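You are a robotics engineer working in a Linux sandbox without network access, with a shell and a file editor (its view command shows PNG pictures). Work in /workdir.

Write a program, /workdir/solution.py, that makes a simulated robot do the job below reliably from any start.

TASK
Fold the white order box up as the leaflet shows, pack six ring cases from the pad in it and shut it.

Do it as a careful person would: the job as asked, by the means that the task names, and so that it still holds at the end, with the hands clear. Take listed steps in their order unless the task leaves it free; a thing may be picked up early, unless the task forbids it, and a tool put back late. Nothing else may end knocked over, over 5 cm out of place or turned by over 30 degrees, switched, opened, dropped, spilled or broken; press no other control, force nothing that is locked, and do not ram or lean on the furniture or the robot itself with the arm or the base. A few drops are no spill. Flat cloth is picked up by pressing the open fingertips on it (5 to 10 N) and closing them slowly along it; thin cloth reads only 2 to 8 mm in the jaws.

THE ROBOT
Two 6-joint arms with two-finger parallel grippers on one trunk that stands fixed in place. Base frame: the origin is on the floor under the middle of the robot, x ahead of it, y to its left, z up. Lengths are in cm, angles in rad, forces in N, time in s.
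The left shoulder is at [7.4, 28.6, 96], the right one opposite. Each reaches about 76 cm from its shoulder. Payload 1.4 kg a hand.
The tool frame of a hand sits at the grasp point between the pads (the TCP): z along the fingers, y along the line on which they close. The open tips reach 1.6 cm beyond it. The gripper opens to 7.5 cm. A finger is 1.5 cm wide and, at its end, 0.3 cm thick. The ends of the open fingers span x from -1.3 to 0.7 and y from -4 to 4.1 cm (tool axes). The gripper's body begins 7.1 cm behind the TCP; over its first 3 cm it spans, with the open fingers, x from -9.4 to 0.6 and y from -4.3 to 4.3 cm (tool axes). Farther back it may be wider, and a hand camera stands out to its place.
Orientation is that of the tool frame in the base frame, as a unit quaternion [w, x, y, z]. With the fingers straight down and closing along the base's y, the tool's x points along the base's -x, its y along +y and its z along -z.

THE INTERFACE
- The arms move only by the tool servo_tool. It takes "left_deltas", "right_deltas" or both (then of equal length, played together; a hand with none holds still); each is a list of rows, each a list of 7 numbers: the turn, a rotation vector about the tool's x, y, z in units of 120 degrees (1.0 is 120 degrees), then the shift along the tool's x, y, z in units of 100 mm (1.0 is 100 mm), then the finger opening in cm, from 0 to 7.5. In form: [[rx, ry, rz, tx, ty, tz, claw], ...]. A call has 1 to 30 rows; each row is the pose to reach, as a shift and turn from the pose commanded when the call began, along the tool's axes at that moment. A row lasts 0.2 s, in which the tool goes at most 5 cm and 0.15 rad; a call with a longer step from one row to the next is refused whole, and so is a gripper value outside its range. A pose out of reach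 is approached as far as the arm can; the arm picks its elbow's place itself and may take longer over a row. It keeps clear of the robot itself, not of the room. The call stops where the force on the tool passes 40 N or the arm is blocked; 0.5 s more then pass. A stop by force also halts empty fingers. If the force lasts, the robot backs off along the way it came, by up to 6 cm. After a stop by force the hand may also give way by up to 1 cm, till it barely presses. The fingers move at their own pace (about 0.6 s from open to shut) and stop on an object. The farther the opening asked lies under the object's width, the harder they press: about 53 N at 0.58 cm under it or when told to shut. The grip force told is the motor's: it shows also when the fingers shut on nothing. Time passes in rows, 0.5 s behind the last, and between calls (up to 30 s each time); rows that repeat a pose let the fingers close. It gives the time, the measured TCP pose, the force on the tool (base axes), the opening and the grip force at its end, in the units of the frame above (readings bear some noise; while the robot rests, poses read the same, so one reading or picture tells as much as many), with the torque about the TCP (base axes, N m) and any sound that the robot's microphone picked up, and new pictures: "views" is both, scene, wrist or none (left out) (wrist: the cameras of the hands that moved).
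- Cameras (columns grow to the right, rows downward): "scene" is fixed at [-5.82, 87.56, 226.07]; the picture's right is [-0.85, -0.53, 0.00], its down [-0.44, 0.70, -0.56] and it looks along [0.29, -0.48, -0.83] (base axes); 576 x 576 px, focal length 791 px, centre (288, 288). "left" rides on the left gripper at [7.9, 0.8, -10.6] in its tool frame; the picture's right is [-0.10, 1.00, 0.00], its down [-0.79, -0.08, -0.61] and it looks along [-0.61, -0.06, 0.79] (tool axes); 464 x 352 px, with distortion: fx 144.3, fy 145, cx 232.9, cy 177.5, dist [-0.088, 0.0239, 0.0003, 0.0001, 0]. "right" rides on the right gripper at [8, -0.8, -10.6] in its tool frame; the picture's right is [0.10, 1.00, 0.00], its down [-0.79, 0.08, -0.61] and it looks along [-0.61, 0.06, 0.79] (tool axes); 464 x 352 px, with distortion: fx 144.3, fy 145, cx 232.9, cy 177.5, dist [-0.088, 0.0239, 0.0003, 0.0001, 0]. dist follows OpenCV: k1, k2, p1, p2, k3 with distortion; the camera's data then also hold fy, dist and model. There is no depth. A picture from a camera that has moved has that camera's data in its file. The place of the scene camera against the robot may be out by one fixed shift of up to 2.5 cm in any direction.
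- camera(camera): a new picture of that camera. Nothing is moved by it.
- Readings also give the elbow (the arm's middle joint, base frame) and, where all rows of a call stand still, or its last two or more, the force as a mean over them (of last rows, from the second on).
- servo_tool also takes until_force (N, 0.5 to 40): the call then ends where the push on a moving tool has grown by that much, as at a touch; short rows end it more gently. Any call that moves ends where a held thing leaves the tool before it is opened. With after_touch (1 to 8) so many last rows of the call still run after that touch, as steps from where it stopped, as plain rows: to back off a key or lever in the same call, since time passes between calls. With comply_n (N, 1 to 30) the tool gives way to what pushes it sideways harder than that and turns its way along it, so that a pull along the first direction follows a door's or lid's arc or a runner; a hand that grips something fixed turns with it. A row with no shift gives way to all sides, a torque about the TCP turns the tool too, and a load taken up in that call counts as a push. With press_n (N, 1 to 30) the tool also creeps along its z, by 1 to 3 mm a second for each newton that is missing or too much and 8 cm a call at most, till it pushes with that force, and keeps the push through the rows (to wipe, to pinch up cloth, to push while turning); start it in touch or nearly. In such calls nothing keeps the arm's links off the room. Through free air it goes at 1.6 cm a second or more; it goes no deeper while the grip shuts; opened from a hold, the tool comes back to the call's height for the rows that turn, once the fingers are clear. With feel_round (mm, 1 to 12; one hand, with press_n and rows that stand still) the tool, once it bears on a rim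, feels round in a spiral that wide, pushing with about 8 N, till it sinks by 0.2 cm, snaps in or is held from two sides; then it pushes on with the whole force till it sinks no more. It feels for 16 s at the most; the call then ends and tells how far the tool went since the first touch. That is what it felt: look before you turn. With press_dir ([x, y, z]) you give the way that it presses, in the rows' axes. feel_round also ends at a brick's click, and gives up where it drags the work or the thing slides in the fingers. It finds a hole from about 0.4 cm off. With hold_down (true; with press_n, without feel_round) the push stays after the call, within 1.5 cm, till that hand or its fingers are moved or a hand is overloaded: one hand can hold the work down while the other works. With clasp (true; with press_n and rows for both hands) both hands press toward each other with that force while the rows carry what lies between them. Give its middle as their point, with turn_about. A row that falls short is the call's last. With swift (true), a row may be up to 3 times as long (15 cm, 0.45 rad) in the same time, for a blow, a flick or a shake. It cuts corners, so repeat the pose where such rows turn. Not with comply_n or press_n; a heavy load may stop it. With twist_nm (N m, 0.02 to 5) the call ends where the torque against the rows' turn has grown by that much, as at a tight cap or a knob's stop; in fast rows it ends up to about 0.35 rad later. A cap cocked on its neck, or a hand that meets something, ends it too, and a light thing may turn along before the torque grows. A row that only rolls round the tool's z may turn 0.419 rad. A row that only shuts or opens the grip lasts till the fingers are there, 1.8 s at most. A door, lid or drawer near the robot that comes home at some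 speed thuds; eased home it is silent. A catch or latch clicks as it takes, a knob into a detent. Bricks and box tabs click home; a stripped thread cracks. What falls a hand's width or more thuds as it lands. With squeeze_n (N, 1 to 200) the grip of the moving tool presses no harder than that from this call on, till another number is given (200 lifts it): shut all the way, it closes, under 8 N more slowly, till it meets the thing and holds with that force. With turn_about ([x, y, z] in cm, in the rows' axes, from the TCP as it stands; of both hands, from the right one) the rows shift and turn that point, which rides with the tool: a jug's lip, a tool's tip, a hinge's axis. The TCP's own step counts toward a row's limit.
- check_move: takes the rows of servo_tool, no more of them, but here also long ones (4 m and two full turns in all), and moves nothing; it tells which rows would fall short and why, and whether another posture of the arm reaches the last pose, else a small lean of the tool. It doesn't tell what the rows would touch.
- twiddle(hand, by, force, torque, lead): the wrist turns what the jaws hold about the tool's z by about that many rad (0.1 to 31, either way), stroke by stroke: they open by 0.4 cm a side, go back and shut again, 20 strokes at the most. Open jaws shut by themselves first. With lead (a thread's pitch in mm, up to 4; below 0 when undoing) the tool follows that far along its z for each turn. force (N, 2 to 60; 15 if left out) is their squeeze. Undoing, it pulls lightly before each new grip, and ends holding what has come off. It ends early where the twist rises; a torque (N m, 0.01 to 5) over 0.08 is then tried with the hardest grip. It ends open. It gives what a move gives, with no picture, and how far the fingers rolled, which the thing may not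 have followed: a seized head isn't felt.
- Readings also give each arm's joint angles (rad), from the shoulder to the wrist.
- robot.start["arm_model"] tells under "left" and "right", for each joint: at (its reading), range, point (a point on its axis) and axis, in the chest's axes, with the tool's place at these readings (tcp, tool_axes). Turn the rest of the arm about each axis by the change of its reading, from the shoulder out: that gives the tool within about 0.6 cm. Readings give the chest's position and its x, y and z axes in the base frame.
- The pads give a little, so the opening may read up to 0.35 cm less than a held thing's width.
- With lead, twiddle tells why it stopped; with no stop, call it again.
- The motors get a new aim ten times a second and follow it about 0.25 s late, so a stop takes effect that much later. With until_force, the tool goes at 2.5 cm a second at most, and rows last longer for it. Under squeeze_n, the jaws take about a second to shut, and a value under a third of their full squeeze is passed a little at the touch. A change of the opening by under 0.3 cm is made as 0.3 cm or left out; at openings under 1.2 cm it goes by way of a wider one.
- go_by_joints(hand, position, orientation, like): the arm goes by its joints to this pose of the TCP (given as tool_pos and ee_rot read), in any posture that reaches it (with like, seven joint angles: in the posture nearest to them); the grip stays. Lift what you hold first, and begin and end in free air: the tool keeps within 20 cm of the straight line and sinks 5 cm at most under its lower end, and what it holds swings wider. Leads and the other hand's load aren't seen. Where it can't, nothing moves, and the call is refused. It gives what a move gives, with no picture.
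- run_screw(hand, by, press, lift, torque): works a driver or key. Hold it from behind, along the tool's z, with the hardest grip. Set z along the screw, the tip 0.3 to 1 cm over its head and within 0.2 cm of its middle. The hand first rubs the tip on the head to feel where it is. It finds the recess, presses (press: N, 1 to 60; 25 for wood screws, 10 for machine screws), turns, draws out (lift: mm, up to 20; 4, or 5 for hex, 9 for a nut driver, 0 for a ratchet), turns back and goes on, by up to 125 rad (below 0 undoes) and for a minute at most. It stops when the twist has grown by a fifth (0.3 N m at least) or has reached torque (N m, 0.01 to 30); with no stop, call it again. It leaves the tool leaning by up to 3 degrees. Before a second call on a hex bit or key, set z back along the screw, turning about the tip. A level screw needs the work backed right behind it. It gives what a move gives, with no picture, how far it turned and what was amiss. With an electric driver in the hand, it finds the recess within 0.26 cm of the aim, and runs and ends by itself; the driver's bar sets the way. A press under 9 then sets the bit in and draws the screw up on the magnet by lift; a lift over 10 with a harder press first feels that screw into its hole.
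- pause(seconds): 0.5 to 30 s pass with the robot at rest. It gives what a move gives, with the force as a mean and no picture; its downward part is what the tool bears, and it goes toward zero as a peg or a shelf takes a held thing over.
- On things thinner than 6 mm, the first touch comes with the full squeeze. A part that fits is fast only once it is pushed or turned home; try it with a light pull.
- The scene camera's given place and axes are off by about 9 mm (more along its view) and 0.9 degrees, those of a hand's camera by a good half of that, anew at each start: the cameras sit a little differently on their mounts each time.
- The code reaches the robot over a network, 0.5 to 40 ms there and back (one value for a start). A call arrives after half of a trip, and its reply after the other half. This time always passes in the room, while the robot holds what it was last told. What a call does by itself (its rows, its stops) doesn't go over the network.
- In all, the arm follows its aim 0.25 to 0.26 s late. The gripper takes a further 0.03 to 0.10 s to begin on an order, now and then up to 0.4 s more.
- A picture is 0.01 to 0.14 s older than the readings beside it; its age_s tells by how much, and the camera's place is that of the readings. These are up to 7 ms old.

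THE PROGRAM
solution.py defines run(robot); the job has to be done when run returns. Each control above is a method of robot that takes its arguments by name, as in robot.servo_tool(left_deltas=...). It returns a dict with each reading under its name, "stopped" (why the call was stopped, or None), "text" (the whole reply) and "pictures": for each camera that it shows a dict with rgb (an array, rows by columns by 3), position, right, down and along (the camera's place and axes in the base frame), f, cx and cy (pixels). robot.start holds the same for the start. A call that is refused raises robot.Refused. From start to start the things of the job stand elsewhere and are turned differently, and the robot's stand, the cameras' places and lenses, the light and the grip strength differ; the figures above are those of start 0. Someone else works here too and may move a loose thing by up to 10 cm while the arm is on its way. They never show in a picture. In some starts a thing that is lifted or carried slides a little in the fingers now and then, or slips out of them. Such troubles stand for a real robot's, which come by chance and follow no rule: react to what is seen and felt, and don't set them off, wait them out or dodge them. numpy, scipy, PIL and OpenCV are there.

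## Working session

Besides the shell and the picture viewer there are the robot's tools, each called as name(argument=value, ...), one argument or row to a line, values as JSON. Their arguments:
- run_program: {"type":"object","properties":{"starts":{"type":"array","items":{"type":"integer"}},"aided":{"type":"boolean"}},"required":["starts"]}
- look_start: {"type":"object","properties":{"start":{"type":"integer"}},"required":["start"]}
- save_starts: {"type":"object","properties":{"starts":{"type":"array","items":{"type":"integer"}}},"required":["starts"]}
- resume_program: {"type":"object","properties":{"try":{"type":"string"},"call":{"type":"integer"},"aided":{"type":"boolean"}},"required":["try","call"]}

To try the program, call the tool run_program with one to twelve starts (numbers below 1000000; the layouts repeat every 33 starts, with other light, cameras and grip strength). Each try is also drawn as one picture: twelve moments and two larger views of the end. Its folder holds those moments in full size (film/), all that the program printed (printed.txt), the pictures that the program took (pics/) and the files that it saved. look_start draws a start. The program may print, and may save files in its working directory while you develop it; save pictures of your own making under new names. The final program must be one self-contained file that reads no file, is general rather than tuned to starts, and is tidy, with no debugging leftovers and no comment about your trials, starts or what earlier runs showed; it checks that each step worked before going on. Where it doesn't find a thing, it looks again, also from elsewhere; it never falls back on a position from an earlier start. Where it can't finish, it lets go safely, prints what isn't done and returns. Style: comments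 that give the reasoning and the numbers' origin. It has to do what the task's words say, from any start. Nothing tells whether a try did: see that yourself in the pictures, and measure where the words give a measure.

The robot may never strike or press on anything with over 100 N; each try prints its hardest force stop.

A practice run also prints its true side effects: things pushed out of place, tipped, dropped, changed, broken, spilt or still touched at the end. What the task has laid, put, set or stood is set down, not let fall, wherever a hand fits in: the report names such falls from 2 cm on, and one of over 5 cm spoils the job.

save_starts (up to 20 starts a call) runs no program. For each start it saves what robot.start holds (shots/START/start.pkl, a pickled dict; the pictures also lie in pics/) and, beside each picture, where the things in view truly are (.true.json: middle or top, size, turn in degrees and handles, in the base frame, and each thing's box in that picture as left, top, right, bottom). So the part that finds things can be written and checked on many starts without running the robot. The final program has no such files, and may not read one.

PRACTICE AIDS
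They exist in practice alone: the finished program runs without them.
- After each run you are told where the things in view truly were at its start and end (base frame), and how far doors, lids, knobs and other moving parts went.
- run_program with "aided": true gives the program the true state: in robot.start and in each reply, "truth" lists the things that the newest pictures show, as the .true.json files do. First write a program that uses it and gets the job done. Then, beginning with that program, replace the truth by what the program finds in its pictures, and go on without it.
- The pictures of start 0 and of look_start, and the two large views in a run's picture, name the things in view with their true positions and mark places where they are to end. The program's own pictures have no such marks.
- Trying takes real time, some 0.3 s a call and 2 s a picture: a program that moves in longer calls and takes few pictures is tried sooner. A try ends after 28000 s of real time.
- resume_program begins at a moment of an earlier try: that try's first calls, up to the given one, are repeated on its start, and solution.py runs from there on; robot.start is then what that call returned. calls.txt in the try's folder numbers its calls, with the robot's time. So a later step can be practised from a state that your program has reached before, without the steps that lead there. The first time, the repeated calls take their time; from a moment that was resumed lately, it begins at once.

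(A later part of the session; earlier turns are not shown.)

```bash
cd /workdir; cat src/b_model.py src/c_wtrack.py src/c_xsurvey.py
```

```text
# ----------------------------------------------------------------------------------------------- box
# Box axes: origin on the table under the middle of the floor panel, Y toward the lid, z up. The left side is at -X.
# The blank's outline and creases were measured in rectified pictures of it.

CARD = 0.3
SIDE_X, EAR_Y, FRONT_Y, TOP_Y, INNER_Y, INNER_END = 10.15, 7.82, -8.16, -13.05, -13.75, -18.55
BACK_Y, LID_Y, FLAP_Y, FLAP_END, WING_X = 8.16, 12.96, 28.35, 32.35, 9.76
SIDE_WIDTH, WING_WIDTH = 4.93, 4.14


def mirrored(points):
    return [(-x, y) for x, y in points][::-1]


def box_panels():
    """name: (parent, a point of its crease, the crease's axis, outline), all as the blank lies flat."""
    def both(points):
        return points + mirrored(points)

    table = {
        'floor': (None, (0, 0), (1, 0), both([(SIDE_X, FRONT_Y), (SIDE_X, BACK_Y)])),
        'front wall': ('floor', (0, FRONT_Y), (-1, 0), both([(10.3, TOP_Y), (10.3, FRONT_Y)])),
        'wall top': ('front wall', (0, TOP_Y), (-1, 0), both([(9.9, INNER_Y), (9.9, TOP_Y)])),
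        'inner wall': ('wall top', (0, INNER_Y), (-1, 0), both(
            [(3.85, INNER_END), (3.95, -18.85), (7.2, -18.85), (7.3, INNER_END), (9.6, INNER_END), (9.9, INNER_Y)])),
        'back wall': ('floor', (0, BACK_Y), (1, 0), both([(10.2, BACK_Y), (10.2, LID_Y)])),
        'lid': ('back wall', (0, LID_Y), (1, 0), both([(WING_X, LID_Y), (WING_X, FLAP_Y)])),
        'lid flap': ('lid', (0, FLAP_Y), (1, 0), both([(9.22, FLAP_Y), (8.1, FLAP_END)])),
    }
    edge = SIDE_X + SIDE_WIDTH
    for hand, s in (('left', -1), ('right', 1)):
        mine = list if s > 0 else mirrored
        side = hand + ' side'
        table[side] = ('floor', (s * SIDE_X, 0), (0, -s),
                       mine([(SIDE_X, -EAR_Y), (edge, -EAR_Y), (edge, EAR_Y), (SIDE_X, EAR_Y)]))
        table[hand + ' front ear'] = (side, (0, -EAR_Y), (-1, 0), mine(
            [(10.55, -14.0), (13.95, -14.0), (14.9, -12.0), (14.9, -EAR_Y), (10.55, -EAR_Y)]))
        table[hand + ' back ear'] = (side, (0, EAR_Y), (1, 0), mine(
            [(10.55, EAR_Y), (14.9, EAR_Y), (14.9, 11.4), (13.95, 13.35), (10.55, 13.35)]))
        table[hand + ' lid wing'] = ('lid', (s * WING_X, 0), (0, -s), mine(
            [(WING_X, 13.6), (11.2, 14.2), (12.2, 15.3), (13.9, 18.2), (13.9, 26.0), (WING_X, 27.6)]))
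    return {name: (parent, np.array([*point, CARD / 2]), np.array([*axis, 0.0]), np.array(outline, float))
            for name, (parent, point, axis, outline) in table.items()}


PANELS = box_panels()
RIMS = {name: np.insert(np.linspace(outline, np.roll(outline, -1, 0), 8, False, axis=1).reshape(-1, 2), 2, CARD / 2, 1)
        for name, (*_, outline) in PANELS.items()}
SIDES, FRONT_EARS, BACK_EARS, WINGS = ([f'left {part}', f'right {part}']
                                       for part in ('side', 'front ear', 'back ear', 'lid wing'))

LOCKED = dict.fromkeys(SIDES + FRONT_EARS + ['front wall'], 90) | {'wall top': 80, 'inner wall': 99}


class Box:
    """Where the box is and how far each crease is folded."""

    def __init__(self, x, y, yaw, angles=None):
        self.x, self.y, self.yaw = x, y, yaw
        self.angles = dict.fromkeys(PANELS, 0.0) | (angles or {})

    @property
    def axes(self):
        return yawed(self.yaw)

    def at(self, X, Y, z=0.0):
        """A point given in box axes, in the base frame."""
        return self.axes @ [X, Y, z] + [self.x, self.y, TABLE]

    def local(self, point):
        return (point - np.array([self.x, self.y, TABLE])) @ self.axes

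    def folded(self, angles):
        """The same box with some creases at other angles."""
        return Box(self.x, self.y, self.yaw, self.angles | angles)

    def moved(self, x, y, yaw):
        """The same box in another place."""
        return Box(x, y, yaw, self.angles)

    def panel_poses(self):
        """For each panel, the turn and shift that take its flat coordinates to the base frame."""
        poses = {'floor': (self.axes, self.at(0, 0))}
        for name, (parent, point, axis, _) in PANELS.items():
            if parent:
                R, (Rp, tp) = turn(axis * np.radians(self.angles[name])), poses[parent]
                poses[name] = Rp @ R, Rp @ (point - R @ point) + tp
        return poses

    def rim(self, names=PANELS):
        """Points round these panels, in the base frame."""
        return np.concatenate([RIMS[name] @ R.T + t for name, (R, t) in self.panel_poses().items() if name in names])


def within(outline, xy):
    """Which of the points xy lie inside a polygon."""
    x, y = np.asarray(xy)[:, :1], np.asarray(xy)[:, 1:2]
    a, b = outline, np.roll(outline, -1, 0)
    crossing = (b[:, 0] - a[:, 0]) * (y - a[:, 1]) / (b[:, 1] - a[:, 1] + 1e-12) + a[:, 0]
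    return (((a[:, 1] > y) != (b[:, 1] > y)) & (x < crossing)).sum(1) % 2 == 1


# ------------------------------------------------------------------------------- following the box

def panel_edges(step=0.7):
    """For each panel, points along its rim and its crease as the blank lies flat: place, outward normal, is it cut."""
    edges = {}
    for name, (parent, point, axis, outline) in PANELS.items():
        rows = []
        for a, b in zip(outline, np.roll(outline, -1, 0)):
            count, normal = max(1, round(np.linalg.norm(b - a) / step)), unit([b[1] - a[1], a[0] - b[0]])
            for p in a + (b - a) * ((np.arange(count) + 0.5) / count)[:, None]:
                joined = [other for other in PANELS if other != name and within(PANELS[other][3], [p + 0.1 * normal])[0]]
                if joined in ([], [parent]):
                    rows.append([*p, CARD / 2, *normal, 0, not joined])
        if name == 'floor':                     # the two slots look like cut edges from above
            rows += [[s * X, -7.67, CARD / 2, 0, 1, 0, 2] for s in (1, -1) for X in np.arange(4.2, 7.2, step)]
        edges[name] = np.array(rows, float)
    return edges


EDGES = panel_edges()
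PATCH = 1.5                                     # the panels' faces are sampled this far apart
FACES = {name: spots[within(outline, spots)] for name, (*_, outline) in PANELS.items()
         for spots in [np.array(list(product(np.arange(-14.25, 15, PATCH), np.arange(-18, 33, PATCH), [CARD / 2])))]}
CHANCE = 0.3                                    # a pixel that looks less like an edge than this speaks against one
AREA = 1 / 25                                   # what a pixel of card counts, where a point on an edge counts 1
NUDGES = np.array(list(product((-1.5, 0, 1.5), repeat=2)))[:, None]       # pixels by which a camera's pose may err
BINS = 8                                        # directions in which a picture's edges are told apart
BR0, BR1, W0, W1, W2, SLIP, POS = 0.012, 0.04, 0.5, 2.0, 2.0, 0.04, 0.5


def with_children(names):
    names = set(names)
    for name, (parent, *_) in PANELS.items():
        if parent in names:
            names.add(name)
    return [name for name in PANELS if name in names]


def card_or_not(colour):
    """From 1 for card to -1 for table or floor, given the logarithms of a picture's colours less those of white.

    In light and in shade the table is bluer than the card by 0.07. The light's own colour varies over a picture.
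    """
    warmth, green = colour @ np.float32([1, 0, -1]), colour @ np.float32([-0.5, 1, -0.5])
    for _ in range(3):
        cast = (warmth + 0.07 * (warmth < -0.035))[::4, ::4]
        plain = np.float32((abs(cast) < 0.023) & (abs(green) < 0.06)[::4, ::4] & (colour[::4, ::4, 1] > -0.9))
        cast = cv2.GaussianBlur(cast * plain, (0, 0), 12) / (cv2.GaussianBlur(plain, (0, 0), 12) + 0.02)
        warmth -= cv2.resize(cast, warmth.shape[::-1])
    return np.where(green > 0.06, -1, np.clip(warmth / 0.0175 + 2, -1, 1) * (warmth > -0.3))      # a case may hide card


class Clues:
    """How much each pixel of a picture looks like card, and like an edge of it.

    There is a layer for each direction of a plain edge, and a last one for the brown of a cut face.
    """

    def __init__(self, view, farthest=60):
        def peaks(strength, floor, full):
            strongest = cv2.dilate(strength.max(0), np.ones((5, 5)))
            return (strength / (strongest + 0.002)) ** 2 * np.clip((strongest - floor) / (full - floor), 0, 1)

        self.view = view
        rgb = view.rgb.astype(np.float32)
        grey = rgb.mean(2)
        white = np.percentile(grey, 90)
        smooth = cv2.GaussianBlur(np.log(rgb + 0.1 * white), (0, 0), 0.9)
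        x, y = (cv2.Sobel(smooth, -1, *order, scale=1 / 8) for order in ((1, 0), (0, 1)))
        xx, xy, yy = (cv2.Sobel(smooth, -1, *order, scale=1 / 4) for order in ((2, 0), (1, 1), (0, 2)))
        energy = []
        for c, s in np.float32([cos(np.arange(BINS) * 180 / BINS), sin(np.arange(BINS) * 180 / BINS)]).T:
            # An edge is a step, or the dark line of a gap, or both.
            step, line = x * c + y * s, np.maximum(0, xx * c * c + 2 * xy * c * s + yy * s * s)
            energy += [np.sqrt((step ** 2 + 1.4 * line ** 2) @ np.float32([1 / 3] * 3))]
        brown = cv2.morphologyEx(smooth @ np.float32([1, -0.4, -0.6]), cv2.MORPH_TOPHAT, np.ones((9, 9)))
        light = rgb.min(2)
        colour = smooth - np.median(smooth[light >= np.percentile(light, 88)], 0)
        # The hands, which are black, say nothing either way.
        dark = (grey < 0.33 * white) & (np.ptp(cv2.blur(colour, (5, 5)), axis=2) < 0.16)
        dark = cv2.morphologyEx(np.uint8(dark), cv2.MORPH_OPEN, np.ones((7, 7)))
        self.clear = 1 - cv2.dilate(dark, np.ones((7, 7))).astype(np.float32)
        self.clear[:3] = self.clear[-3:] = self.clear[:, :3] = self.clear[:, -3:] = 0
        likeness = np.concatenate([peaks(np.array(energy), 0.012, 0.037), peaks(brown[None], BR0, BR1)])
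        self.layers = ((likeness - CHANCE) * self.clear).astype(np.float32)
        self.widened = np.array([cv2.blur(cv2.dilate(layer, np.ones((5, 5))), (3, 3)) for layer in self.layers])
        card = card_or_not(colour) * self.clear
        # The leaflet and the wall look like card as well, so a likeness counts only with the table behind it.
        table = np.zeros_like(card)
        corners = np.array([[0, -70, TABLE], [farthest, -70, TABLE], [farthest, 90, TABLE], [0, 90, TABLE]])
        self.fill(table, np.linspace(corners, np.roll(corners, -1, 0), 40, axis=1).reshape(-1, 3))
        self.card = np.minimum(card, POS * table)

    def fill(self, mask, rim):
        cv2.fillPoly(mask, [np.int32(np.clip(self.view.project(rim), -3000, 3000) * 8)], 1, shift=3)

    def covered(self, box, names):
        """Which pixels these panels cover."""
        mask, poses = np.zeros(self.card.shape, np.uint8), box.panel_poses()
        for name in names:
            self.fill(mask, RIMS[name] @ poses[name][0].T + poses[name][1])
        return mask

    def expected(self, box, names):
        """The points of these panels' edges that should show: place, normal in the picture, layer, weight and panel."""
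        view, poses, parts = self.view, box.panel_poses(), []
        for name in names:
            (R, t), rows = poses[name], EDGES[name]
            parent = PANELS[name][0]
            # A crease shows where one of its two panels is turned away, or as a ridge.
            inside = [(view.p - poses[n][1]) @ poses[n][0][:, 2] > 0 for n in (name, parent or name)]
            if all(inside) or not any(inside) and box.angles[name] < 50:
                rows = rows[rows[:, 6] > 0]
            parts.append(np.column_stack([rows[:, :3] @ R.T + t, rows[:, 3:6] @ R.T, np.broadcast_to(R[:, 2], (len(rows), 3)),
                                          rows[:, 6], np.full(len(rows), list(PANELS).index(name))]))
        points, out, face, cut, panel = np.split(np.concatenate(parts), [3, 6, 9, 10], 1)
        sight = view.p - points
        sight /= np.linalg.norm(sight, axis=1)[:, None]
        # Where the cut face is turned away, the edge is the rim of the face toward the camera.
        hidden = np.clip(1 - 4 * (sight * out).sum(1) * cut[:, 0], 0, 1)
        points = points + CARD / 2 * face * (np.sign((sight * face).sum(1)) * hidden)[:, None]
        shows = sight @ view.R[:, 2] < -0.35
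        for name, (R, t) in poses.items():
            if R[2, 2] < 0.995 or (R @ PANELS[name][1] + t)[2] > TABLE + 1:           # what lies flat hides nothing
                local, eye = (points - t) @ R - CARD / 2 * UP, (view.p - t) @ R - CARD / 2 * UP
                share = local[:, 2] / (local[:, 2] - eye[2] + 1e-9)
                behind = (share > 0) & (share < 1) & (abs(local[:, 2]) > 0.2)
                if behind.any():
                    shows[behind] &= ~within(PANELS[name][3], (local + share[:, None] * (eye - local))[behind])
        here, ahead, beside = view.project(points + [0 * face, 0.1 * np.cross(face, out), CARD * face])
        length = np.linalg.norm(ahead - here, axis=1) + 1e-9
        normal = (ahead - here)[:, ::-1] * [-1, 1] / length[:, None]
        width = abs(((beside - here) * normal).sum(1)) * (hidden == 0) * (cut[:, 0] == 1)       # of the cut face, in pixels
        plain, brown = np.flatnonzero(shows & (width < W1)), np.flatnonzero(shows & (width > W0))
        both = np.r_[plain, brown]
        layer = np.r_[np.round(np.arctan2(normal[plain, 1], normal[plain, 0]) / np.pi * BINS) % BINS, [BINS] * len(brown)]
        weight = np.clip(length[both] * 2, 0.2, 1) * np.r_[np.where(cut[plain, 0], 1, 0.5), np.minimum(W2, 1.5 * (width[brown] - W0))]
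        return points[both], normal[both], layer, weight, panel[both, 0].astype(int)

    def at(self, uv, layer, rough=False):
        """The evidence at these pixels."""
        _, height, width = self.layers.shape
        uv = np.clip(uv, 0, [width - 1, height - 1])
        uv[..., 1] += height * layer
        layers = self.widened if rough else self.layers
        return sample(layers.reshape(-1, width), uv.reshape(-1, *uv.shape[-2:])).reshape(uv.shape[:-1])

    def score(self, box, names, taken=0):
        """The evidence for these panels: for their edges, and for their faces where no others have `taken` the pixels."""
        points, _, layer, weight, _ = self.expected(box, names)
        faces = AREA * self.card[self.covered(box, names) > taken].sum()
        if not len(points):
            return faces
        return faces + (self.at(self.view.project(points) + NUDGES, layer) @ weight - SLIP * np.hypot(*NUDGES.T)[0] * weight.sum()).max()


def slide_to_fit(box, clues, reach, swing, step):
    """Try the box at shifts of up to `reach` and turns of up to `swing`. Gives distinct places, the best first."""
    shifts = np.array([(x, y, 0) for x, y in product(np.arange(-reach, reach + 1e-6, step), repeat=2)])
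    turns = np.linspace(-swing, swing, 2 * int(np.ceil(swing / step / 4)) + 1)
    scores = np.zeros((len(turns), len(shifts)))
    spots = np.concatenate([FACES[name] @ R.T + t + PATCH * np.r_[[0 * UP], R.T[:2]][:, None]
                            for name, (R, t) in box.panel_poses().items()], 1)
    for clue in clues:
        points, normal, layer, weight, _ = clue.expected(box, PANELS)
        if not len(points):
            continue
        uv = clue.view.project(spots)
        area = AREA * np.minimum(abs(np.linalg.det(np.stack(uv[1:] - uv[0], 1))), 150)
        # Edges aside, no face lies where the table shows, and no card shows just outside the outline.
        on_table, on_card = (cv2.blur(np.maximum(0, sign * clue.card), (3, 3)) for sign in (-1, 1))
        left, right = sample(clue.covered(box, PANELS), clue.view.project(points) + [3 * normal, -3 * normal])
        outward = 3 * normal * (right - left.astype(int))[:, None]
        for row, angle in zip(scores, turns):
            turned = (np.r_[points, spots[0]] - box.at(0, 0)) @ yawed(angle).T + box.at(0, 0)
            edges, faces = np.split(clue.view.project(turned + shifts[:, None]), [len(points)], 1)
            row += (clue.at(edges, layer, step > 0.5) @ weight - sample(on_table, faces) @ area -
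                    OUT * sample(on_card, edges + outward) @ (weight * (left != right)))
    for _ in range(3):
        i, j = np.unravel_index(np.argmax(scores), scores.shape)
        scores[:, np.linalg.norm(shifts - shifts[j], axis=1) < 2.5 * step] = -np.inf
        yield box.moved(box.x + shifts[j, 0], box.y + shifts[j, 1], box.yaw + turns[i])


def refine(box, clues, loose, span):
    """One least-squares step toward the edges within `span` pixels. The cameras may give a little, as their poses err."""
    names, count = list(PANELS), 3 + len(loose)
    poses, size = box.panel_poses(), count + 6 * len(clues)
    spread = np.r_[2, 2, 0.1, [0.15] * len(loose), [*[np.radians(0.35)] * 3, *[0.15] * 3] * len(clues)]
    A, b = np.diag(spread ** -2.0), np.zeros(size)
    for i, clue in enumerate(clues):
        view, own = clue.view, slice(count + 6 * i, count + 6 * i + 6)
        points, normal, layer, weight, panel = clue.expected(box, names)
        if not len(points):
            continue
        uv, s = view.project(points), np.arange(-span, span + 0.1, 0.25)
        profile = clue.at(uv + s[:, None, None] * normal, layer) - 0.15 * (s[:, None] / span) ** 2
        peak = np.maximum(0, profile - profile.max(0) + 0.15)
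        found = s @ peak / peak.sum(0)
        weight = weight * (profile.max(0) > 0.1) * (abs(found) < span - 0.3) / (1 + (found / (0.35 * span)) ** 2) / 1.5 ** 2
        motions = np.zeros((size, len(points), 3))
        motions[:2], motions[2] = np.eye(3)[:2, None], np.cross(UP, points - box.at(0, 0))
        for motion, name in zip(motions[3:], loose):
            (R, t), (_, point, axis, _) = poses[name], PANELS[name]
            moved = np.isin(panel, [names.index(n) for n in with_children([name])])
            motion[moved] = np.cross(R @ axis, points[moved] - R @ point - t)
        motions[own] = [*-np.cross(np.eye(3)[:, None], points - view.p), *-np.eye(3)[:, None].repeat(len(points), 1)]
        J = ((view.project(points + 1e-3 * motions) - uv) * normal).sum(2) / 1e-3
        A += J * weight @ J.T
        b += J @ (weight * found)
        b[own] -= view.nudge / spread[own] ** 2
    step = np.linalg.solve(A, b)
    box.x, box.y, box.yaw = box.x + step[0], box.y + step[1], box.yaw + np.degrees(step[2])
    for name, change in zip(loose, np.degrees(step[3:])):
        box.angles[name] += change
    for clue, own in zip(clues, step[count:].reshape(-1, 6)):
        clue.view.R, clue.view.p = turn(own[:3]) @ clue.view.R, clue.view.p + own[3:]
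        clue.view.nudge += own


def agreement(box, clues, names=PANELS):
    """The share of the expected edges that the pictures show, and how many points that rests on."""
    total = count = 0
    for clue in clues:
        points, _, layer, weight, _ = clue.expected(box, names)
        if len(points):
            uv = clue.view.project(points)
            total += clue.at(uv, layer) @ weight
            count += sample(clue.clear, uv[None])[0] @ weight
    return total / max(count, 1) + CHANCE, count


def fold_to_fit(box, clues, name, loose):
    """The score and the box for the best angles of one crease and of the loose creases beyond it."""
    def folded(angle):
        if name == 'wall top':                  # the soft crease beyond this stiff one gives first, and rests at 74 at most
            return box.folded({name: max(0, angle - 74), 'inner wall': min(angle, 74)})
        return box.folded({name: angle})

    beyond = [n for n in with_children([name])[1:] if n in loose and n != 'inner wall']
    own = [n for n in with_children([name]) if n not in with_children(beyond)]
    taken = [clue.covered(box, [n for n in PANELS if n not in with_children([name])]) for clue in clues]
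    before = box.angles[name] + box.angles['inner wall'] * (name == 'wall top')
    least = -24 if 'ear' in name else -1
    most = 98 if name in SIDES + ['front wall', 'back wall'] else 135 if name == 'wall top' else 110
    angles = np.arange((before - least) % STEP_A + least, most, STEP_A)
    scores = np.array([sum(clue.score(guess, own, mask) for clue, mask in zip(clues, taken)) for guess in map(folded, angles)])
    scores -= np.interp(abs(angles - before), [0, 20, 120], [0, P1, P2])          # what doesn't show stays as it was
    peaks = np.flatnonzero(scores == maximum_filter1d(scores, 5))
    fits = []
    peaks = peaks[np.argsort(-scores[peaks])]
    for i in {*peaks[:2], np.argmin(abs(angles - before))} if beyond else peaks[:1]:
        total, guess = scores[i], folded(angles[i])
        for child in beyond:
            if not any(child in with_children([other])[1:] for other in beyond):
                score, guess = fold_to_fit(guess, clues, child, loose)
                total += score
        fits += [(total, guess)]
    return max(fits, key=lambda fit: fit[0])


STEP_A, P1, P2, OUT = 4, 2, 6, 1.5


def follow(box, clues, loose, reach, swing):
    """The box as pictures show it: near where it was, with the `loose` creases at any angle."""
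    def score(guess):
        return sum(clue.score(guess, PANELS) for clue in clues)

    fits = []
    for _ in range(2):                          # a wrong angle may have drawn the box aside the first time
        rough = next(slide_to_fit(box, clues, reach, swing, max(0.8, reach / 10)))
        guesses = list(slide_to_fit(rough, clues, 1.4, 2.8, 0.35))
        for guess, span in product(guesses, (3, 2.5)):
            refine(guess, clues, [], span)
        for guess in sorted(guesses, key=score, reverse=True):
            for name in loose:
                if not any(name in with_children([other])[1:] for other in loose):
                    guess = fold_to_fit(guess, clues, name, loose)[1]
            for span in (3, 3, 2.5, 2):
                refine(guess, clues, loose, span)
            fits += [(score(guess), agreement(guess, clues)[0], guess)]
            _, share, best = max(fits, key=lambda fit: fit[0])
            if share > SURE:
                return best
        box = box.moved(best.x, best.y, best.yaw).folded(best.angles)
    return best


SURE = 0.58


# -------------------------------------------------------------------------------------------- survey

CAMERA, CAMERA_AXIS = np.array([7.9, 0, -10.6]), np.array([-0.61, 0, 0.79])       # in tool axes


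def overview(rig, arm, point, pitch=0):
    """A view from over a point, or from as near to it as the arm gets. The camera sees what is under the fingers."""
    back = unit((arm.tip(arm.PARK)[0] - point) * [1, 1, 0])
    options = sorted(product(range(0, 30, 3), range(0, 50, 8)), key=lambda option: 3 * option[0] + option[1])
    ways = ([arm.aim(point + pull * back, arm.facing(point + pull * back, pitch + more), OPEN)] for pull, more in options)
    rig.travel(arm, *need(rig.first_clear(arm, ways), 'a place to look from'))
    return rig.view(arm)


def in_sight(arm, waypoint, points):
    """Which points the hand's camera would have in its picture, above the fingers or beside them."""
    tip, R = arm.tip(waypoint)
    local = (points - tip) @ R + TIP - CAMERA
    right, down = np.array([local[:, 1], local @ np.cross(CAMERA_AXIS, [0, 1, 0])]) / np.maximum(local @ CAMERA_AXIS, 1e-3)
    return (abs(right) < 1.45) & (down > -1.2) & (down < np.clip(0.9 * abs(right) - 0.45, -0.17, 0.4))


def outlooks(rig, arm, box, names):
    """Pairs of waypoints that show these panels, raised or flat, and the floor. The best pair comes first.

    From one place two angles of a crease can look the same, so the two lie apart, most of all across the box.
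    """
    points = np.concatenate([box.rim(names), box.folded(dict.fromkeys(names, 0)).rim(names), box.rim(['floor'])])
    middle = np.r_[(points.min(0) + points.max(0))[:2] / 2, TABLE]
    tips = [middle + shift for shift in product(range(-12, 13, 4), (-7, 0, 7), (13, 16.5, 20))]
    options = [(tip, arm.aim(tip, arm.facing(tip, pitch) @ yawed(roll), OPEN)) for tip in tips if tip[0] > NEAREST
               for pitch in (-15, 0, 15, 30) for roll in (-30, 0, 30)]
    tips, poses = map(np.array, zip(*need([(tip, w) for tip, w in options if arm.slack(w) > 0.1], 'a place to look from')))
    seen = np.array([in_sight(arm, w, points) for w in poses], np.float32)
    alone = seen.mean(1) - 0.004 * np.linalg.norm(tips - middle, axis=1) - 0.05 * abs(poses[:, 5])
    baseline = np.minimum(abs((tips[:, None] - tips) @ box.axes) / 8, 1) @ [0.6, 0.3, 0]
    merit = alone[:, None] + alone + seen @ seen.T / len(points) * (baseline - 0.75)
    while merit.max() > 0:
        pair = list(np.unravel_index(merit.argmax(), merit.shape))
        blocked = [i for i in pair if not rig.clear(arm, [poses[i]])]
        for i in blocked or pair:
            used = np.linalg.norm(tips - tips[i], axis=1) < (1 if blocked else 4.5)
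            merit[used] = merit[:, used] = 0
        if not blocked:
            yield sorted(poses[pair], key=lambda w: abs(w - arm.sent).sum())


def locate_blank(rig):
    """The blank's rough place: from the scene camera, or else from a hand's camera at several places."""
    def views():
        yield rig.view()
        for arm in rig.arms:
            yield from (overview(rig, arm, np.array([40, y * arm.side, TABLE + 19])) for y in (-35, -15, 5))
            rig.park(arm)

    for view in views():
        box, share = find_blank(view)
        if share > (0.7 if view.arm else 0.6):
            return box
    raise Trouble('the flat box is not to be seen')


def survey_poses(arm, box, count):
    """Waypoints that show the blank from as different wrist postures as the arm allows."""
    options, middle = [], box.at(0, 3)
    middle += [max(0, 41 - middle[0]), min(0, arm.root[1] + 45 - middle[1]), 0]      # toward where the arm is free
    for y, distance, heading, pitch, slant in product((-13, -3, 7), (26, 31, 36), (-80, -40, 0, 40, 80),
                                                      (-15, 0, 20), (-20, 0, 20)):
        target = middle + [-3, y, 0]
        R = arm.facing(target, pitch) @ turn(np.radians([slant, 0, 0])) @ yawed(heading)
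        tip = target - R @ (distance * CAMERA_AXIS + CAMERA - TIP)
        x, y, z = tip - middle                  # low over the blank, or on the robot's side of it
        if 8 < z < 20 and tip[0] > 29 and x < 8 and y < 17 and arm.slack(arm.aim(tip, R, OPEN)) > 0.1:
            options.append(arm.aim(tip, R, OPEN))
    options = np.array(need(options, 'the flat box'))
    chosen = [np.argmin(abs(options[:, 4:6] - [np.pi / 2, 0]).sum(1))]
    while len(chosen) < count:
        apart = np.linalg.norm((options[:, None, :6] - options[chosen, :6]) * [1, 1, 1, 1.5, 1.5, 0.6], axis=2)
        chosen.append(np.argmax(apart.min(1)))
    return sorted(options[chosen], key=lambda w: w[5])


def touch_blank(rig, arm, box):
    """Press the shut fingers on the blank, which shows their true height. Gives the joint angles there."""
    def way(spot, pitch):
        R = arm.facing(spot, pitch)
        return ([arm.aim(spot + z * UP, R, 0) for z in (8, 3, 1.5, 0.8, 0.3)] +
                [arm.aim(spot, R, 0, -f * UP) for f in (0, 4, 8, 10, 10)])

    spots = [box.at(X, Y, CARD) for X, Y in product((-7, 0, 7), (-16.5, -11, -4, 4, 17, 25))]
    spots = sorted((p for p in spots if p[0] > rig.edge + 4), key=lambda p: abs(np.linalg.norm(p - arm.root) - 42))
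    down = rig.first_clear(arm, (way(spot, pitch) for pitch in (0, 15, 30) for spot in spots[:4]))
    if not down:
        return []
    rig.travel(arm, down[0])
    touches = [(arm, arm.q)] if rig.move(arm, *down[1:]) else []
    rig.fly(arm, *down[3::-1])
    return touches


def survey(rig):
    """Find the flat blank and the table's edge, and calibrate both arms on the blank, whose shape is known.

    The hands stand some degrees off their readings, and the card is to be pinched to a millimetre.
    """
    for _ in range(3):
        rig.park(*rig.arms)
        box, sightings, touches, views = locate_blank(rig), [], [], []
        for arm in rig.arms:
            rig.park(*rig.arms)
            views += [rig.view(arm)]
            for w in survey_poses(arm, box, 8):
                if rig.clear(arm, [w]):
                    rig.travel(arm, w)
                    views += [rig.view(arm)]
            for _ in range(2):                  # pictures that show little of the blank fit once the arm is known
                for view in views:
                    if view not in dict(sightings):
                        found = fit_flat(view, find_blank(view, box)[0]) or fit_flat(view, box)
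                        sightings += [(view, found)] if found else []
                misfits, _ = calibrate(rig, box, sightings, touches)
                sightings = [sighting for sighting, misfit in zip(sightings, misfits) if misfit < 8]
                for view in views:
                    view.settle()
            rig.edge = table_edge(views)
            touches += touch_blank(rig, arm, box)
        misfits, strain = calibrate(rig, box, sightings, touches)
        counts = [sum(view.arm is arm for view, _ in sightings) for arm in rig.arms]
        log('survey', counts, len(touches), misfits.round(), strain, 'edge', rig.edge)
        keep('survey', views, box)
        # Pictures that don't agree, or errors larger than arms have, mean that the blank was moved in between.
        if min(counts) >= 5 and strain < 4.5:
            return box
    raise Trouble('the arms could not be calibrated on the flat box')
```

```bash
cd /workdir; cat src/d_crease.py src/f_tray.py
```

```text
# ------------------------------------------------------------------------------------------- creases

INNER, MIDDLE, OUTER = 1, 0, -1
LEAN = 48

# name: middle of the crease, the way out along the flat panel, the panel's width
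LEVEL_CREASES = {
    'left side': ((-SIDE_X, 0), (-1, 0), SIDE_WIDTH), 'right side': ((SIDE_X, 0), (1, 0), SIDE_WIDTH),
    'left lid wing': ((-WING_X, 22), (-1, 0), WING_WIDTH), 'right lid wing': ((WING_X, 22), (1, 0), WING_WIDTH),
    'lid flap': ((0, FLAP_Y), (0, 1), FLAP_END - FLAP_Y),
    'inner wall': ((0, INNER_Y), (0, -1), INNER_Y - INNER_END),
    'front wall': ((0, FRONT_Y), (0, -1), FRONT_Y - INNER_END)}


class Crease:
    """Poses of a hand in the upright plane across a level crease.

    u runs from the crease out along the flat panel, z up from the table. The fingers close in that plane.
    A positive lean lifts the outer finger: the hand's body leans in over the box.
    """

    def __init__(self, arm, box, name, flip, along=0.0, slant=0.0):
        self.arm, self.box, self.name, self.flip, self.along, self.slant = arm, box, name, flip, along, slant
        self.middle, self.way_out, self.width = LEVEL_CREASES[name]

    @property
    def out(self):
        return self.box.axes @ [*self.way_out, 0]

    @property
    def origin(self):
        return self.box.at(*self.middle) + self.along * np.cross(UP, self.out)

    @property
    def angle(self):
        return self.box.angles[self.name]

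    def pose(self, u, z, lean, gap, finger=INNER, press=0.0, on=None, inward=0.0):
        """Waypoint with the end of `finger` at (u, z), pushing down and inward through the finger `on`."""
        out = self.out
        closing = out * cos(lean) + UP * sin(lean)
        R = tool_axes(out * sin(lean) - UP * cos(lean), self.flip * closing) @ turn([0, -np.radians(self.slant), 0])
        middle = self.origin + out * u + UP * z + closing * finger * gap / 2
        at = middle - closing * (finger if on is None else on) * (gap + CARD) / 2
        return self.arm.aim(middle, R, gap, -press * UP - inward * out, at)

    def now(self):
        """u and z of the inner finger's end, and the lean, as read."""
        middle, R = self.arm.tip()
        closing = self.flip * R[:, 1]
        inner = middle - closing * self.arm.width / 2 - self.origin
        return inner @ self.out, inner[2], np.degrees(np.arcsin(closing[2]))

    def hover(self):
        return self.pose(1, 9, 0, OPEN, MIDDLE)

    def most_lean(self, limit=40):
        """How far the hand can lean in over this crease; below 0 if it cannot work here at all."""
        if min(map(self.arm.slack, (self.hover(), self.pose(0, CARD, -1, 6, press=21, inward=3)))) < 0.02:
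            return -1
        for lean in range(2, limit + 1, 2):
            if min(self.arm.slack(self.pose(-3.5 * sin(lean), 3.5 * cos(lean), lean, 0, press=4)),
                   self.arm.slack(self.pose(0, CARD, lean, 4.5, press=21))) < 0.02:
                return lean - 2
        return limit


def creases(arm, box, name, slants=(0,)):
    """The places along a crease, and the ways round, at which a hand may work."""
    # A finger widens to 10 cm on one side. Between standing ears or wings the hand keeps to the other side.
    if name == 'lid flap' or 'side' in name and box.angles[name.replace('side', 'back ear')] > 30:
        shifts = (3.5,)
    else:
        shifts = (0, -5, 5) if 'side' in name else (0, -2, 2)
    flips = (int(np.sign(LEVEL_CREASES[name][0][0])),) if 'wing' in name else (1, -1)     # away from the flap
    return [Crease(arm, box, name, flip, flip * shift, slant) for slant in slants for shift in shifts for flip in flips]


def best_crease(rig, box, name, lean, slants=(0,)):
    """The crease as the left hand can lean over it most freely; it has to allow `lean` and lie on the table."""
    arm = rig.left
    options = [(c.most_lean(56), c) for c in creases(arm, box, name, slants) if c.origin[0] > max(NEAREST, rig.edge + 1.5)]
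    options.sort(key=lambda o: 0.1 * abs(o[1].along) + 0.2 * abs(o[1].slant) - o[0] - 10 * min(arm.slack(o[1].hover()), 0.3))
    return need(next((c for most, c in options[:3] if most >= lean and
                      rig.clear(arm, [c.hover(), c.pose(-3.5 * sin(most), 3.5 * cos(most), most, 0)])), None), f'the {name}')


def lift(rig, box, name):
    """Start a flat panel: pinch it between its edge and a fingertip pressed on it, and tip it up.

    The pinch is only as hard as the pressed fingertip's friction, hence the firm press and the push inward.
    """
    c, press = best_crease(rig, box, name, 22), 21
    edge = c.width * cos(c.angle)
    wide, tight, top = edge + 1.2, edge - 0.5, c.most_lean(50)

    def astride(z, gap, share=0.0):
        tilt = 2.5 - np.degrees(np.arcsin(CARD / gap))        # one finger stands on the card, one beside it
        return c.pose(edge + 0.9 - (wide - gap) / 2, z, tilt, gap, OUTER, share * press, 0.3, 3 * (share > 0))

    rig.travel(c.arm, c.hover())
    if rig.move(c.arm, *[astride(z, wide) for z in (2.5, 1.5, 1.5, 0.7, 0.1)],
                *[astride(0, wide, share) for share in (0.35, 0.7, 1, 1)], *[astride(0, tight, 1)] * 3):
        u, _, tilt = c.now()
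        hold = edge - c.arm.width               # from the crease to the inner finger

        def raised(angle, gap, force):
            return c.pose(u + hold * (cos(angle) - 1) - CARD / 2 * sin(angle),
                          hold * sin(angle) + CARD / 2 * (1 + cos(angle)), angle + tilt, gap, press=force)

        way = [*[raised(a, tight, press) for a in [*np.arange(1, top, 7), *[top] * 4]],
               raised(top, tight + 1, press / 3), c.pose(u - 0.5, 1.2, top / 2, OPEN)]
        rig.move(c.arm, *[w for w in way if c.arm.slack(w) > -0.02] or [c.arm.sent])
    rig.fly(c.arm, c.pose(-1.5, 2.5, 0, OPEN), c.hover())


def clamp(rig, c, bite=3.6):
    """Close the fingers on a raised panel so that it stands up between them. Gives the fingers' height."""
    L, angle = c.width, min(c.angle, 90)
    edge, bite = L * cos(angle), min(L * sin(max(angle, 8)), L - 1.3, bite)
    middle = max(edge - 2.95, 0.5 * edge)       # the outer finger comes down 0.8 cm or more outside the edge
    if angle < 35:                              # a low edge needs the fingers right down on the table
        way = [c.pose(middle, z, -3, OPEN, MIDDLE) for z in (4, 1.5, 0.8, 0.2)]
        way += [c.pose(middle, CARD / 2, -3, OPEN, MIDDLE, press) for press in (3.5, 7, 10)]
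        way += [c.pose(edge - gap, CARD, -2.3, gap, press=10, on=0.3) for gap in (6, 5)]
    else:
        low = max(0.6, L * sin(angle) - bite)
        way = [c.pose(middle, low + z, 0, OPEN, MIDDLE) for z in (4.4, 2, 0.5, 0)]
        way += [c.pose(edge + CARD / 2, low, 0, gap, OUTER) for gap in (6, 5)]
    for gap in (4.4, 3.8, 3.2, 2.6, 2.1, 1.7, 1.3, 0.9, 0.6, 0.3):
        # The edge stays where it met the outer pad, so the hand rises as the panel does.
        up = max(angle, np.degrees(np.arctan2(bite + CARD, gap - CARD)))
        way += [c.pose(L * cos(up) + CARD / 2, max(0, L * sin(up) - bite), 0, gap, OUTER, 5 * (angle < 35), INNER)]
    way += [c.pose(0, L - bite + 0.6 * (angle < 35), 0, 0)] * 3 + [c.pose(0, L - bite, 0, 0)]
    rig.travel(c.arm, c.hover())
    rig.move(c.arm, *way) or rig.move(c.arm, *way[-6:])
    c.box.angles[c.name] = max(c.angle, 48)
    return L - bite


def unclamp(rig, c, height):
    """Let the panel spring back between the opening fingers, following it so that it doesn't shove the box."""
    way = []
    for angle in np.linspace(90, c.angle, 5):
        gap = CARD + max(0, c.width * sin(angle) - height) * cos(angle) / sin(angle)
        way += [c.pose(c.width * cos(angle) + CARD / 2, height, 0, gap, OUTER)]
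    edge = c.width * cos(angle)
    rig.fly(c.arm, *way, *[c.pose(edge + u, height, 0, gap, OUTER) for u, gap in ((0.6, 4), (1.2, 6), (1.2, 6))], c.hover())


def stand(rig, box, name):
    """Set a raised panel upright. One that was folded right over before then stays so."""
    options = creases(rig.left, box, name)
    if name in SIDES:                           # a shallow grip clears the ears
        options += [Crease(rig.left, box, name, flip) for flip in (1, -1)]
    options = [c for c in options if c.most_lean(2) >= 0 and c.origin[0] > NEAREST - 2]
    c, folded = min(need(options, f'the {name}'), key=lambda c: abs(c.along)), box.angles[name] > 50
    height = clamp(rig, c, 2)
    if folded:
        box.angles[name] = 85
    unclamp(rig, c, height)


def overbend(rig, box, name):
    """Fold a raised panel right over onto the card, since a crease springs back to 0.57 of its angle.

    The jaws lean it in as far as the wrist allows. Then they open a little and the outer fingertip presses it
    down, steeply enough for friction to keep the box in place. The same way leads back.
    """
    c = best_crease(rig, box, name, LEAN, (0, 12, -12, 22, -22))
    height, most = clamp(rig, c, 1.5 if 'side' in name else 1.2), c.most_lean(54)
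    leaning = [c.pose(-height * sin(a), height * cos(a), a, 0, press=a / 15) for a in np.linspace(0, most, 8)]
    rig.move(c.arm, *leaning)
    u, z, lean = c.now()
    r = min(z / cos(lean), height)              # from the crease to the fingertips, as the panel truly sits
    hinge = u + r * sin(lean)

    def at(angle, force, gap):
        return c.pose(hinge + r * cos(angle), CARD / 2 + r * sin(angle), most, gap, OUTER, force, inward=force / 10)

    # Done in a hurry, the fingertip shoves the box away. The crease goes on yielding for some seconds.
    ajar = CARD + 0.2 + (c.width - r) * sin(72 - most)
    way = [at(90 + most, 7, 0), at(90 + most, 9, 0), at(90 + most, 10, ajar), at(125 + most / 2, 11, ajar), at(165, 13, ajar)]
    way = [w for w in way if c.arm.slack(w) > -0.02] or [c.arm.sent]
    rig.move(c.arm, *np.repeat(way, 3, 0), *way[-1:] * 15)
    report('pressed', rig, c, most)
    rig.move(c.arm, *np.repeat(way[-2:0:-1], 2, 0), *leaning[::-1])
    box.angles[name] = 90
    unclamp(rig, c, height)


def carry(rig, box, path):
    """Take the box by a raised side wall and slide it through the places in `path`."""
    def way(c, height):
        # Raised a little, the card drags less.
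        return [Crease(c.arm, place, c.name, c.flip, c.along).pose(0, height + 0.6, 0, 0) for place in path]

    options = [c for name in SIDES for c in creases(rig.left, box, name) if c.angle > 6 and c.origin[0] > NEAREST - 3]
    c = need(next((c for c in sorted(options, key=lambda c: (c.angle < 35, abs(c.along), -c.arm.slack(c.hover())))
                   if c.most_lean(2) >= 0 and rig.clear(c.arm, way(c, 0) + way(c, 8)[-1:])), None), 'a side wall')
    height = clamp(rig, c)
    rig.move(c.arm, *way(c, height), *way(c, height)[-1:] * 2)
    box.x, box.y, box.yaw = path[-1].x, path[-1].y, path[-1].yaw
    unclamp(rig, c, height)


# ---------------------------------------------------------------------------------------------- tray

# Points on the four edges of the wedge that the shut fingers form, from TIP in tool axes.
WEDGE = np.array([[x, y * (0.3 + 0.27 * h), -h] for h in np.arange(0, 5, 0.1) for x in (0.8, -0.6 - 1.1 * h)
                  for y in (1, -1)])


def hand_axes(box, over_x, over_y, plate):
    """Fingers down, the body leaning over toward the box's +X and +Y, the broad side toward the azimuth `plate`."""
    along = -box.axes @ [np.tan(np.radians(over_x)), np.tan(np.radians(over_y)), 1]
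    return tool_axes(along, np.cross(box.axes @ [cos(plate), sin(plate), 0], along))


def touch_from_behind(box, name, spot, R):
    """Where the shut fingers' end is when they touch a panel's outside at `spot` or at its rim.

    Also gives the place of the touch, in the flat blank, and the panel's normal.
    """
    face, t = box.panel_poses()[name]
    wedge = WEDGE @ R.T @ face + [*spot, 0]
    touching = max(wedge[within(PANELS[name][3], wedge)], key=lambda p: p[2])
    return face @ [*spot, -touching[2]] + t, touching, face[:, 2]


@contextmanager
def holding_floor(rig, arm, box, off_middle=5):
    """The shut fingers press the floor panel on the table: the right hand's at its front, the left's at its back."""
    s = -arm.side
    spot = box.at(-1, off_middle * s, CARD)

    def way(R):
        # The robot calls an arm blocked when it is some 11 cm short of its aim, so a soft posture presses less.
        give = np.linalg.norm(arm.forward(arm.aim(spot, R, 0, -UP))[0] - arm.forward(arm.aim(spot, R, 0))[0])
        return ([arm.aim(spot + z * UP, R, 0) for z in (10, 6, 3, 1.5, 0.8, 0.3)] +
                [arm.aim(spot, R, 0, -f * UP) for f in np.linspace(0, min(22, 9.3 / give), 6)])

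    rig.park(rig.left if arm is rig.right else rig.right)
    options = product((20, 30, 40), (-5, -15, -25, -35), (0, -40))
    down = need(rig.first_clear(arm, (way(hand_axes(box, x, y * s, plate * s)) for y, x, plate in options)), 'the floor panel')
    rig.travel(arm, down[0])
    rig.move(arm, *down[1:])
    try:
        yield
    finally:
        rig.fly(arm, *down[-3::-2], down[0])


def fold_ear(rig, box, name):
    """Push an ear round with the shut fingertips, far past square since it springs back.

    The hand leans out past the ear's end, to push low and far from the crease. A push on the top edge would
    bend the side wall in past upright, and the ear's lower corner would jam on the floor.
    """
    arm, top = (rig.left, 165) if name in BACK_EARS else (rig.right, 150)
    side, _, _, outline = PANELS[name]
    start, standing, signs = box.angles[name], box.angles[side], np.sign(outline[0])
    spot = signs * [SIDE_X + 1.8, EAR_Y + 3.6]
    angles = np.r_[np.arange(start - 20, top, 8), [top] * 10, np.linspace(top, 0.6 * top - 15, 6)]
    sides = standing + np.interp(angles, np.array([0, 20, 90, 150]) + start / 4, [0, 8, 4, -6])

    def way(R):
        tips, pushes = [], []
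        for angle, upright in zip(angles, sides):
            tip, touching, normal = touch_from_behind(box.folded({name: angle, side: upright}), name, spot, R)
            moment = np.interp(angle - start, [-1, 0, 20, 150 - start], [0, 2, 6, 10])
            tips += [tip]
            pushes += [normal * moment / max(2.5, abs(touching[1]) - EAR_Y)]
        return ([arm.aim(tips[0] * [1, 1, 0] + (TABLE + z) * UP, R, 0) for z in (10, 6)] +
                [arm.aim(tip, R, 0, push) for tip, push in zip(tips, pushes)] +
                [arm.aim(tips[-1] * [1, 1, 0] + (TABLE + z) * UP, R, 0) for z in (6, 10)])

    s = signs[1]
    options = (product((-30, -40, -20, -50), (40, 30), (35, 60)) if signs[0] > 0 else
               product((0, 10, -10), (40, 30, 20), (60, 90, 45)))
    ways = (way(hand_axes(box, x, y * s, plate * s)) for x, y, plate in options)
    first, *rest = need(rig.first_clear(arm, ways), f'the {name}')
    rig.travel(arm, first)
    rig.move(arm, *rest) or rig.rise(arm)
    box.angles[name] = 0.565 * top


def fold_ears(rig, box, names):
    with holding_floor(rig, rig.right if names[0] in BACK_EARS else rig.left, box):
        for name in names:
            fold_ear(rig, box, name)


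def front_way(rig, box, poses, places):
    """Waypoints at the front wall, for the first of the right hand's places and slants that has them all in reach."""
    for along, slant in places:
        c = Crease(rig.right, box, 'front wall', -1, along, slant)
        if rig.clear(c.arm, poses(c)):
            return c, poses(c)
    raise OutOfReach('the front wall is out of reach')


def raise_front(rig, box):
    """Lift the free edge of the front strip on the outer pad and carry it up to the ears."""
    def poses(c):
        L = c.width

        def at(u, z, press=0.0, inward=0.0):
            return c.pose(u, z, -35, 4, OUTER, press, None, inward)

        way = [at(L + 1.5, z) for z in (10, 5, 2.5, 1.2, 0.5, 0.3)] + [at(u, 0.3) for u in (L + 0.5, L - 0.5)]
        way += [at(r * cos(a), 0.3 + r * sin(a), -2 * cos(a), 1.5 + 1.5 * sin(a))
                for a, r in zip(np.linspace(0, 105, 16), np.linspace(L - 1.2, 8, 16))]
        return way + [way[-1]] * 8 + [at(u, z) for u, z in ((0, 8), (2, 8), (4, 8), (6, 8), (8, 12))]

    with holding_floor(rig, rig.left, box):
        c, way = front_way(rig, box, poses, ((along, slant) for slant in range(0, 45, 5) for along in (0, -3)))
        rig.travel(c.arm, way[0])
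        rig.move(c.arm, *way[1:]) or rig.rise(c.arm)
    box.angles['front wall'] = 49


def roll_poses(c):
    """Turn the inner wall over and down with the inner fingertip and pinch it to the front wall.

    The fingertip has to stay on the wall's face: were the wall's end to get onto the pad, it would jam there.
    """
    bent = c.box.angles['inner wall']
    if bent < 60:                               # the fingertip first pushes the whole strip upright
        def touch(front, inner, off=0.3):
            heading = front + inner
            return (5.6 * cos(front) + 3.3 * cos(heading) + off * sin(heading),
                    5.6 * sin(front) + 3.3 * sin(heading) - off * cos(heading) + CARD / 2)

        u, z = touch(c.angle, bent, 2.5)
        steps = [(u + 0.5, 11, -40, 5, 0, 0), (u + 0.5, max(z, 6), -40, 5, 0, 0)]
        steps += [(*touch(c.angle + share * (86 - c.angle), bent + 12 * share), -40, 5, 0, 3 * share)
                  for share in np.linspace(0, 1, 5)]
        steps += [(-1.8, 8.3, -40, 6, 1, 3), (-2.4, 8, -38, 6, 2, 2.5), (-3, 7.5, -33, 5.6, 3, 2), (-3.3, 6.8, -26, 5, 4.5, 1)]
    else:                                       # it is bent over already, so the outer finger raises the front wall
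        steps = [(1.5, 12, -40, 6, 0, 0), (1.5, 7.4, -40, 6, 0, 0), (-1, 7.4, -40, 6, 0, 0.5), (-3.2, 7.2, -40, 6, 0, 1.5),
                 (-3.6, 6.6, -28, 5, 1, 2)]
    steps += [(-3.3, 5.8, -18, 4.6, 5.5, 0), (-3.1, 4.8, -10, 4, 6, 0), (-2.8, 3.8, -4, 3.5, 7, 0), *[(-2.6, 2.4, 0, 3.1, 9, 0)] * 3]
    return ([c.pose(u, z, lean, gap, press=press, inward=inward) for u, z, lean, gap, press, inward in steps] +
            [c.pose(0.3, 2, 0, gap, OUTER, press) for gap, press in
             ((2.6, 11), (2.2, 12), (1.8, 12), (1.8, 12), (1.8, 4), (1, 2), (1, 2))])


def press_tabs(rig, c):
    """Press on the pinched wall's top until its tabs click into the floor, which takes about 20 N."""
    arm, box = rig.left, c.box
    Y = FRONT_Y - c.now()[0] - 0.3              # the ridge is next to the pinching hand's inner finger

    def way(X, over_y):
        spot, R = box.at(X, Y, 5.4), hand_axes(box, 10, over_y, 60)
        return ([arm.aim(spot + z * UP, R, 0) for z in (4, 2, 1, 0.3)] +
                [arm.aim(spot, R, 0, -f * UP) for f in (4, 10, 16, 21, 25, 28)])

    aside = arm.aim(box.at(6, 3, 11), hand_axes(box, 5, 15, 60), 0)
    rig.fly(arm, aside)
    down = need(rig.first_clear(arm, (way(X, over_y) for over_y in (0, 10, 20) for X in (5, 7, 8.5, 3))), 'the wall top')
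    rig.fly(arm, down[0])
    rig.move(arm, *down[1:])
    rig.fly(arm, *down[-3::-2], down[0], aside)


def lock_front(rig, box):
    """Roll the front strip over the ears and press it home. The right hand slants to leave the left one room."""
    with holding_floor(rig, rig.left, box):
        c, way = front_way(rig, box, roll_poses, ((-7, 20), (-5, 20), (-4, 25), (-7, 30), (-3, 30), (-5, 35), (-7, 40), (-3, 20)))
        rig.travel(c.arm, way[0])
        rig.move(c.arm, *way[1:])
    try:
        if c.arm.width < 1.6:
            press_tabs(rig, c)
    finally:
        rig.fly(c.arm, *[c.pose(u, z, lean, gap, OUTER) for u, z, lean, gap in
                         ((0.5, 2.5, 0, 2), (1, 3, 0, 3.5), (2, 5, -10, 6), (3.5, 9, -20, OPEN), (5, 13, -20, OPEN))])
```

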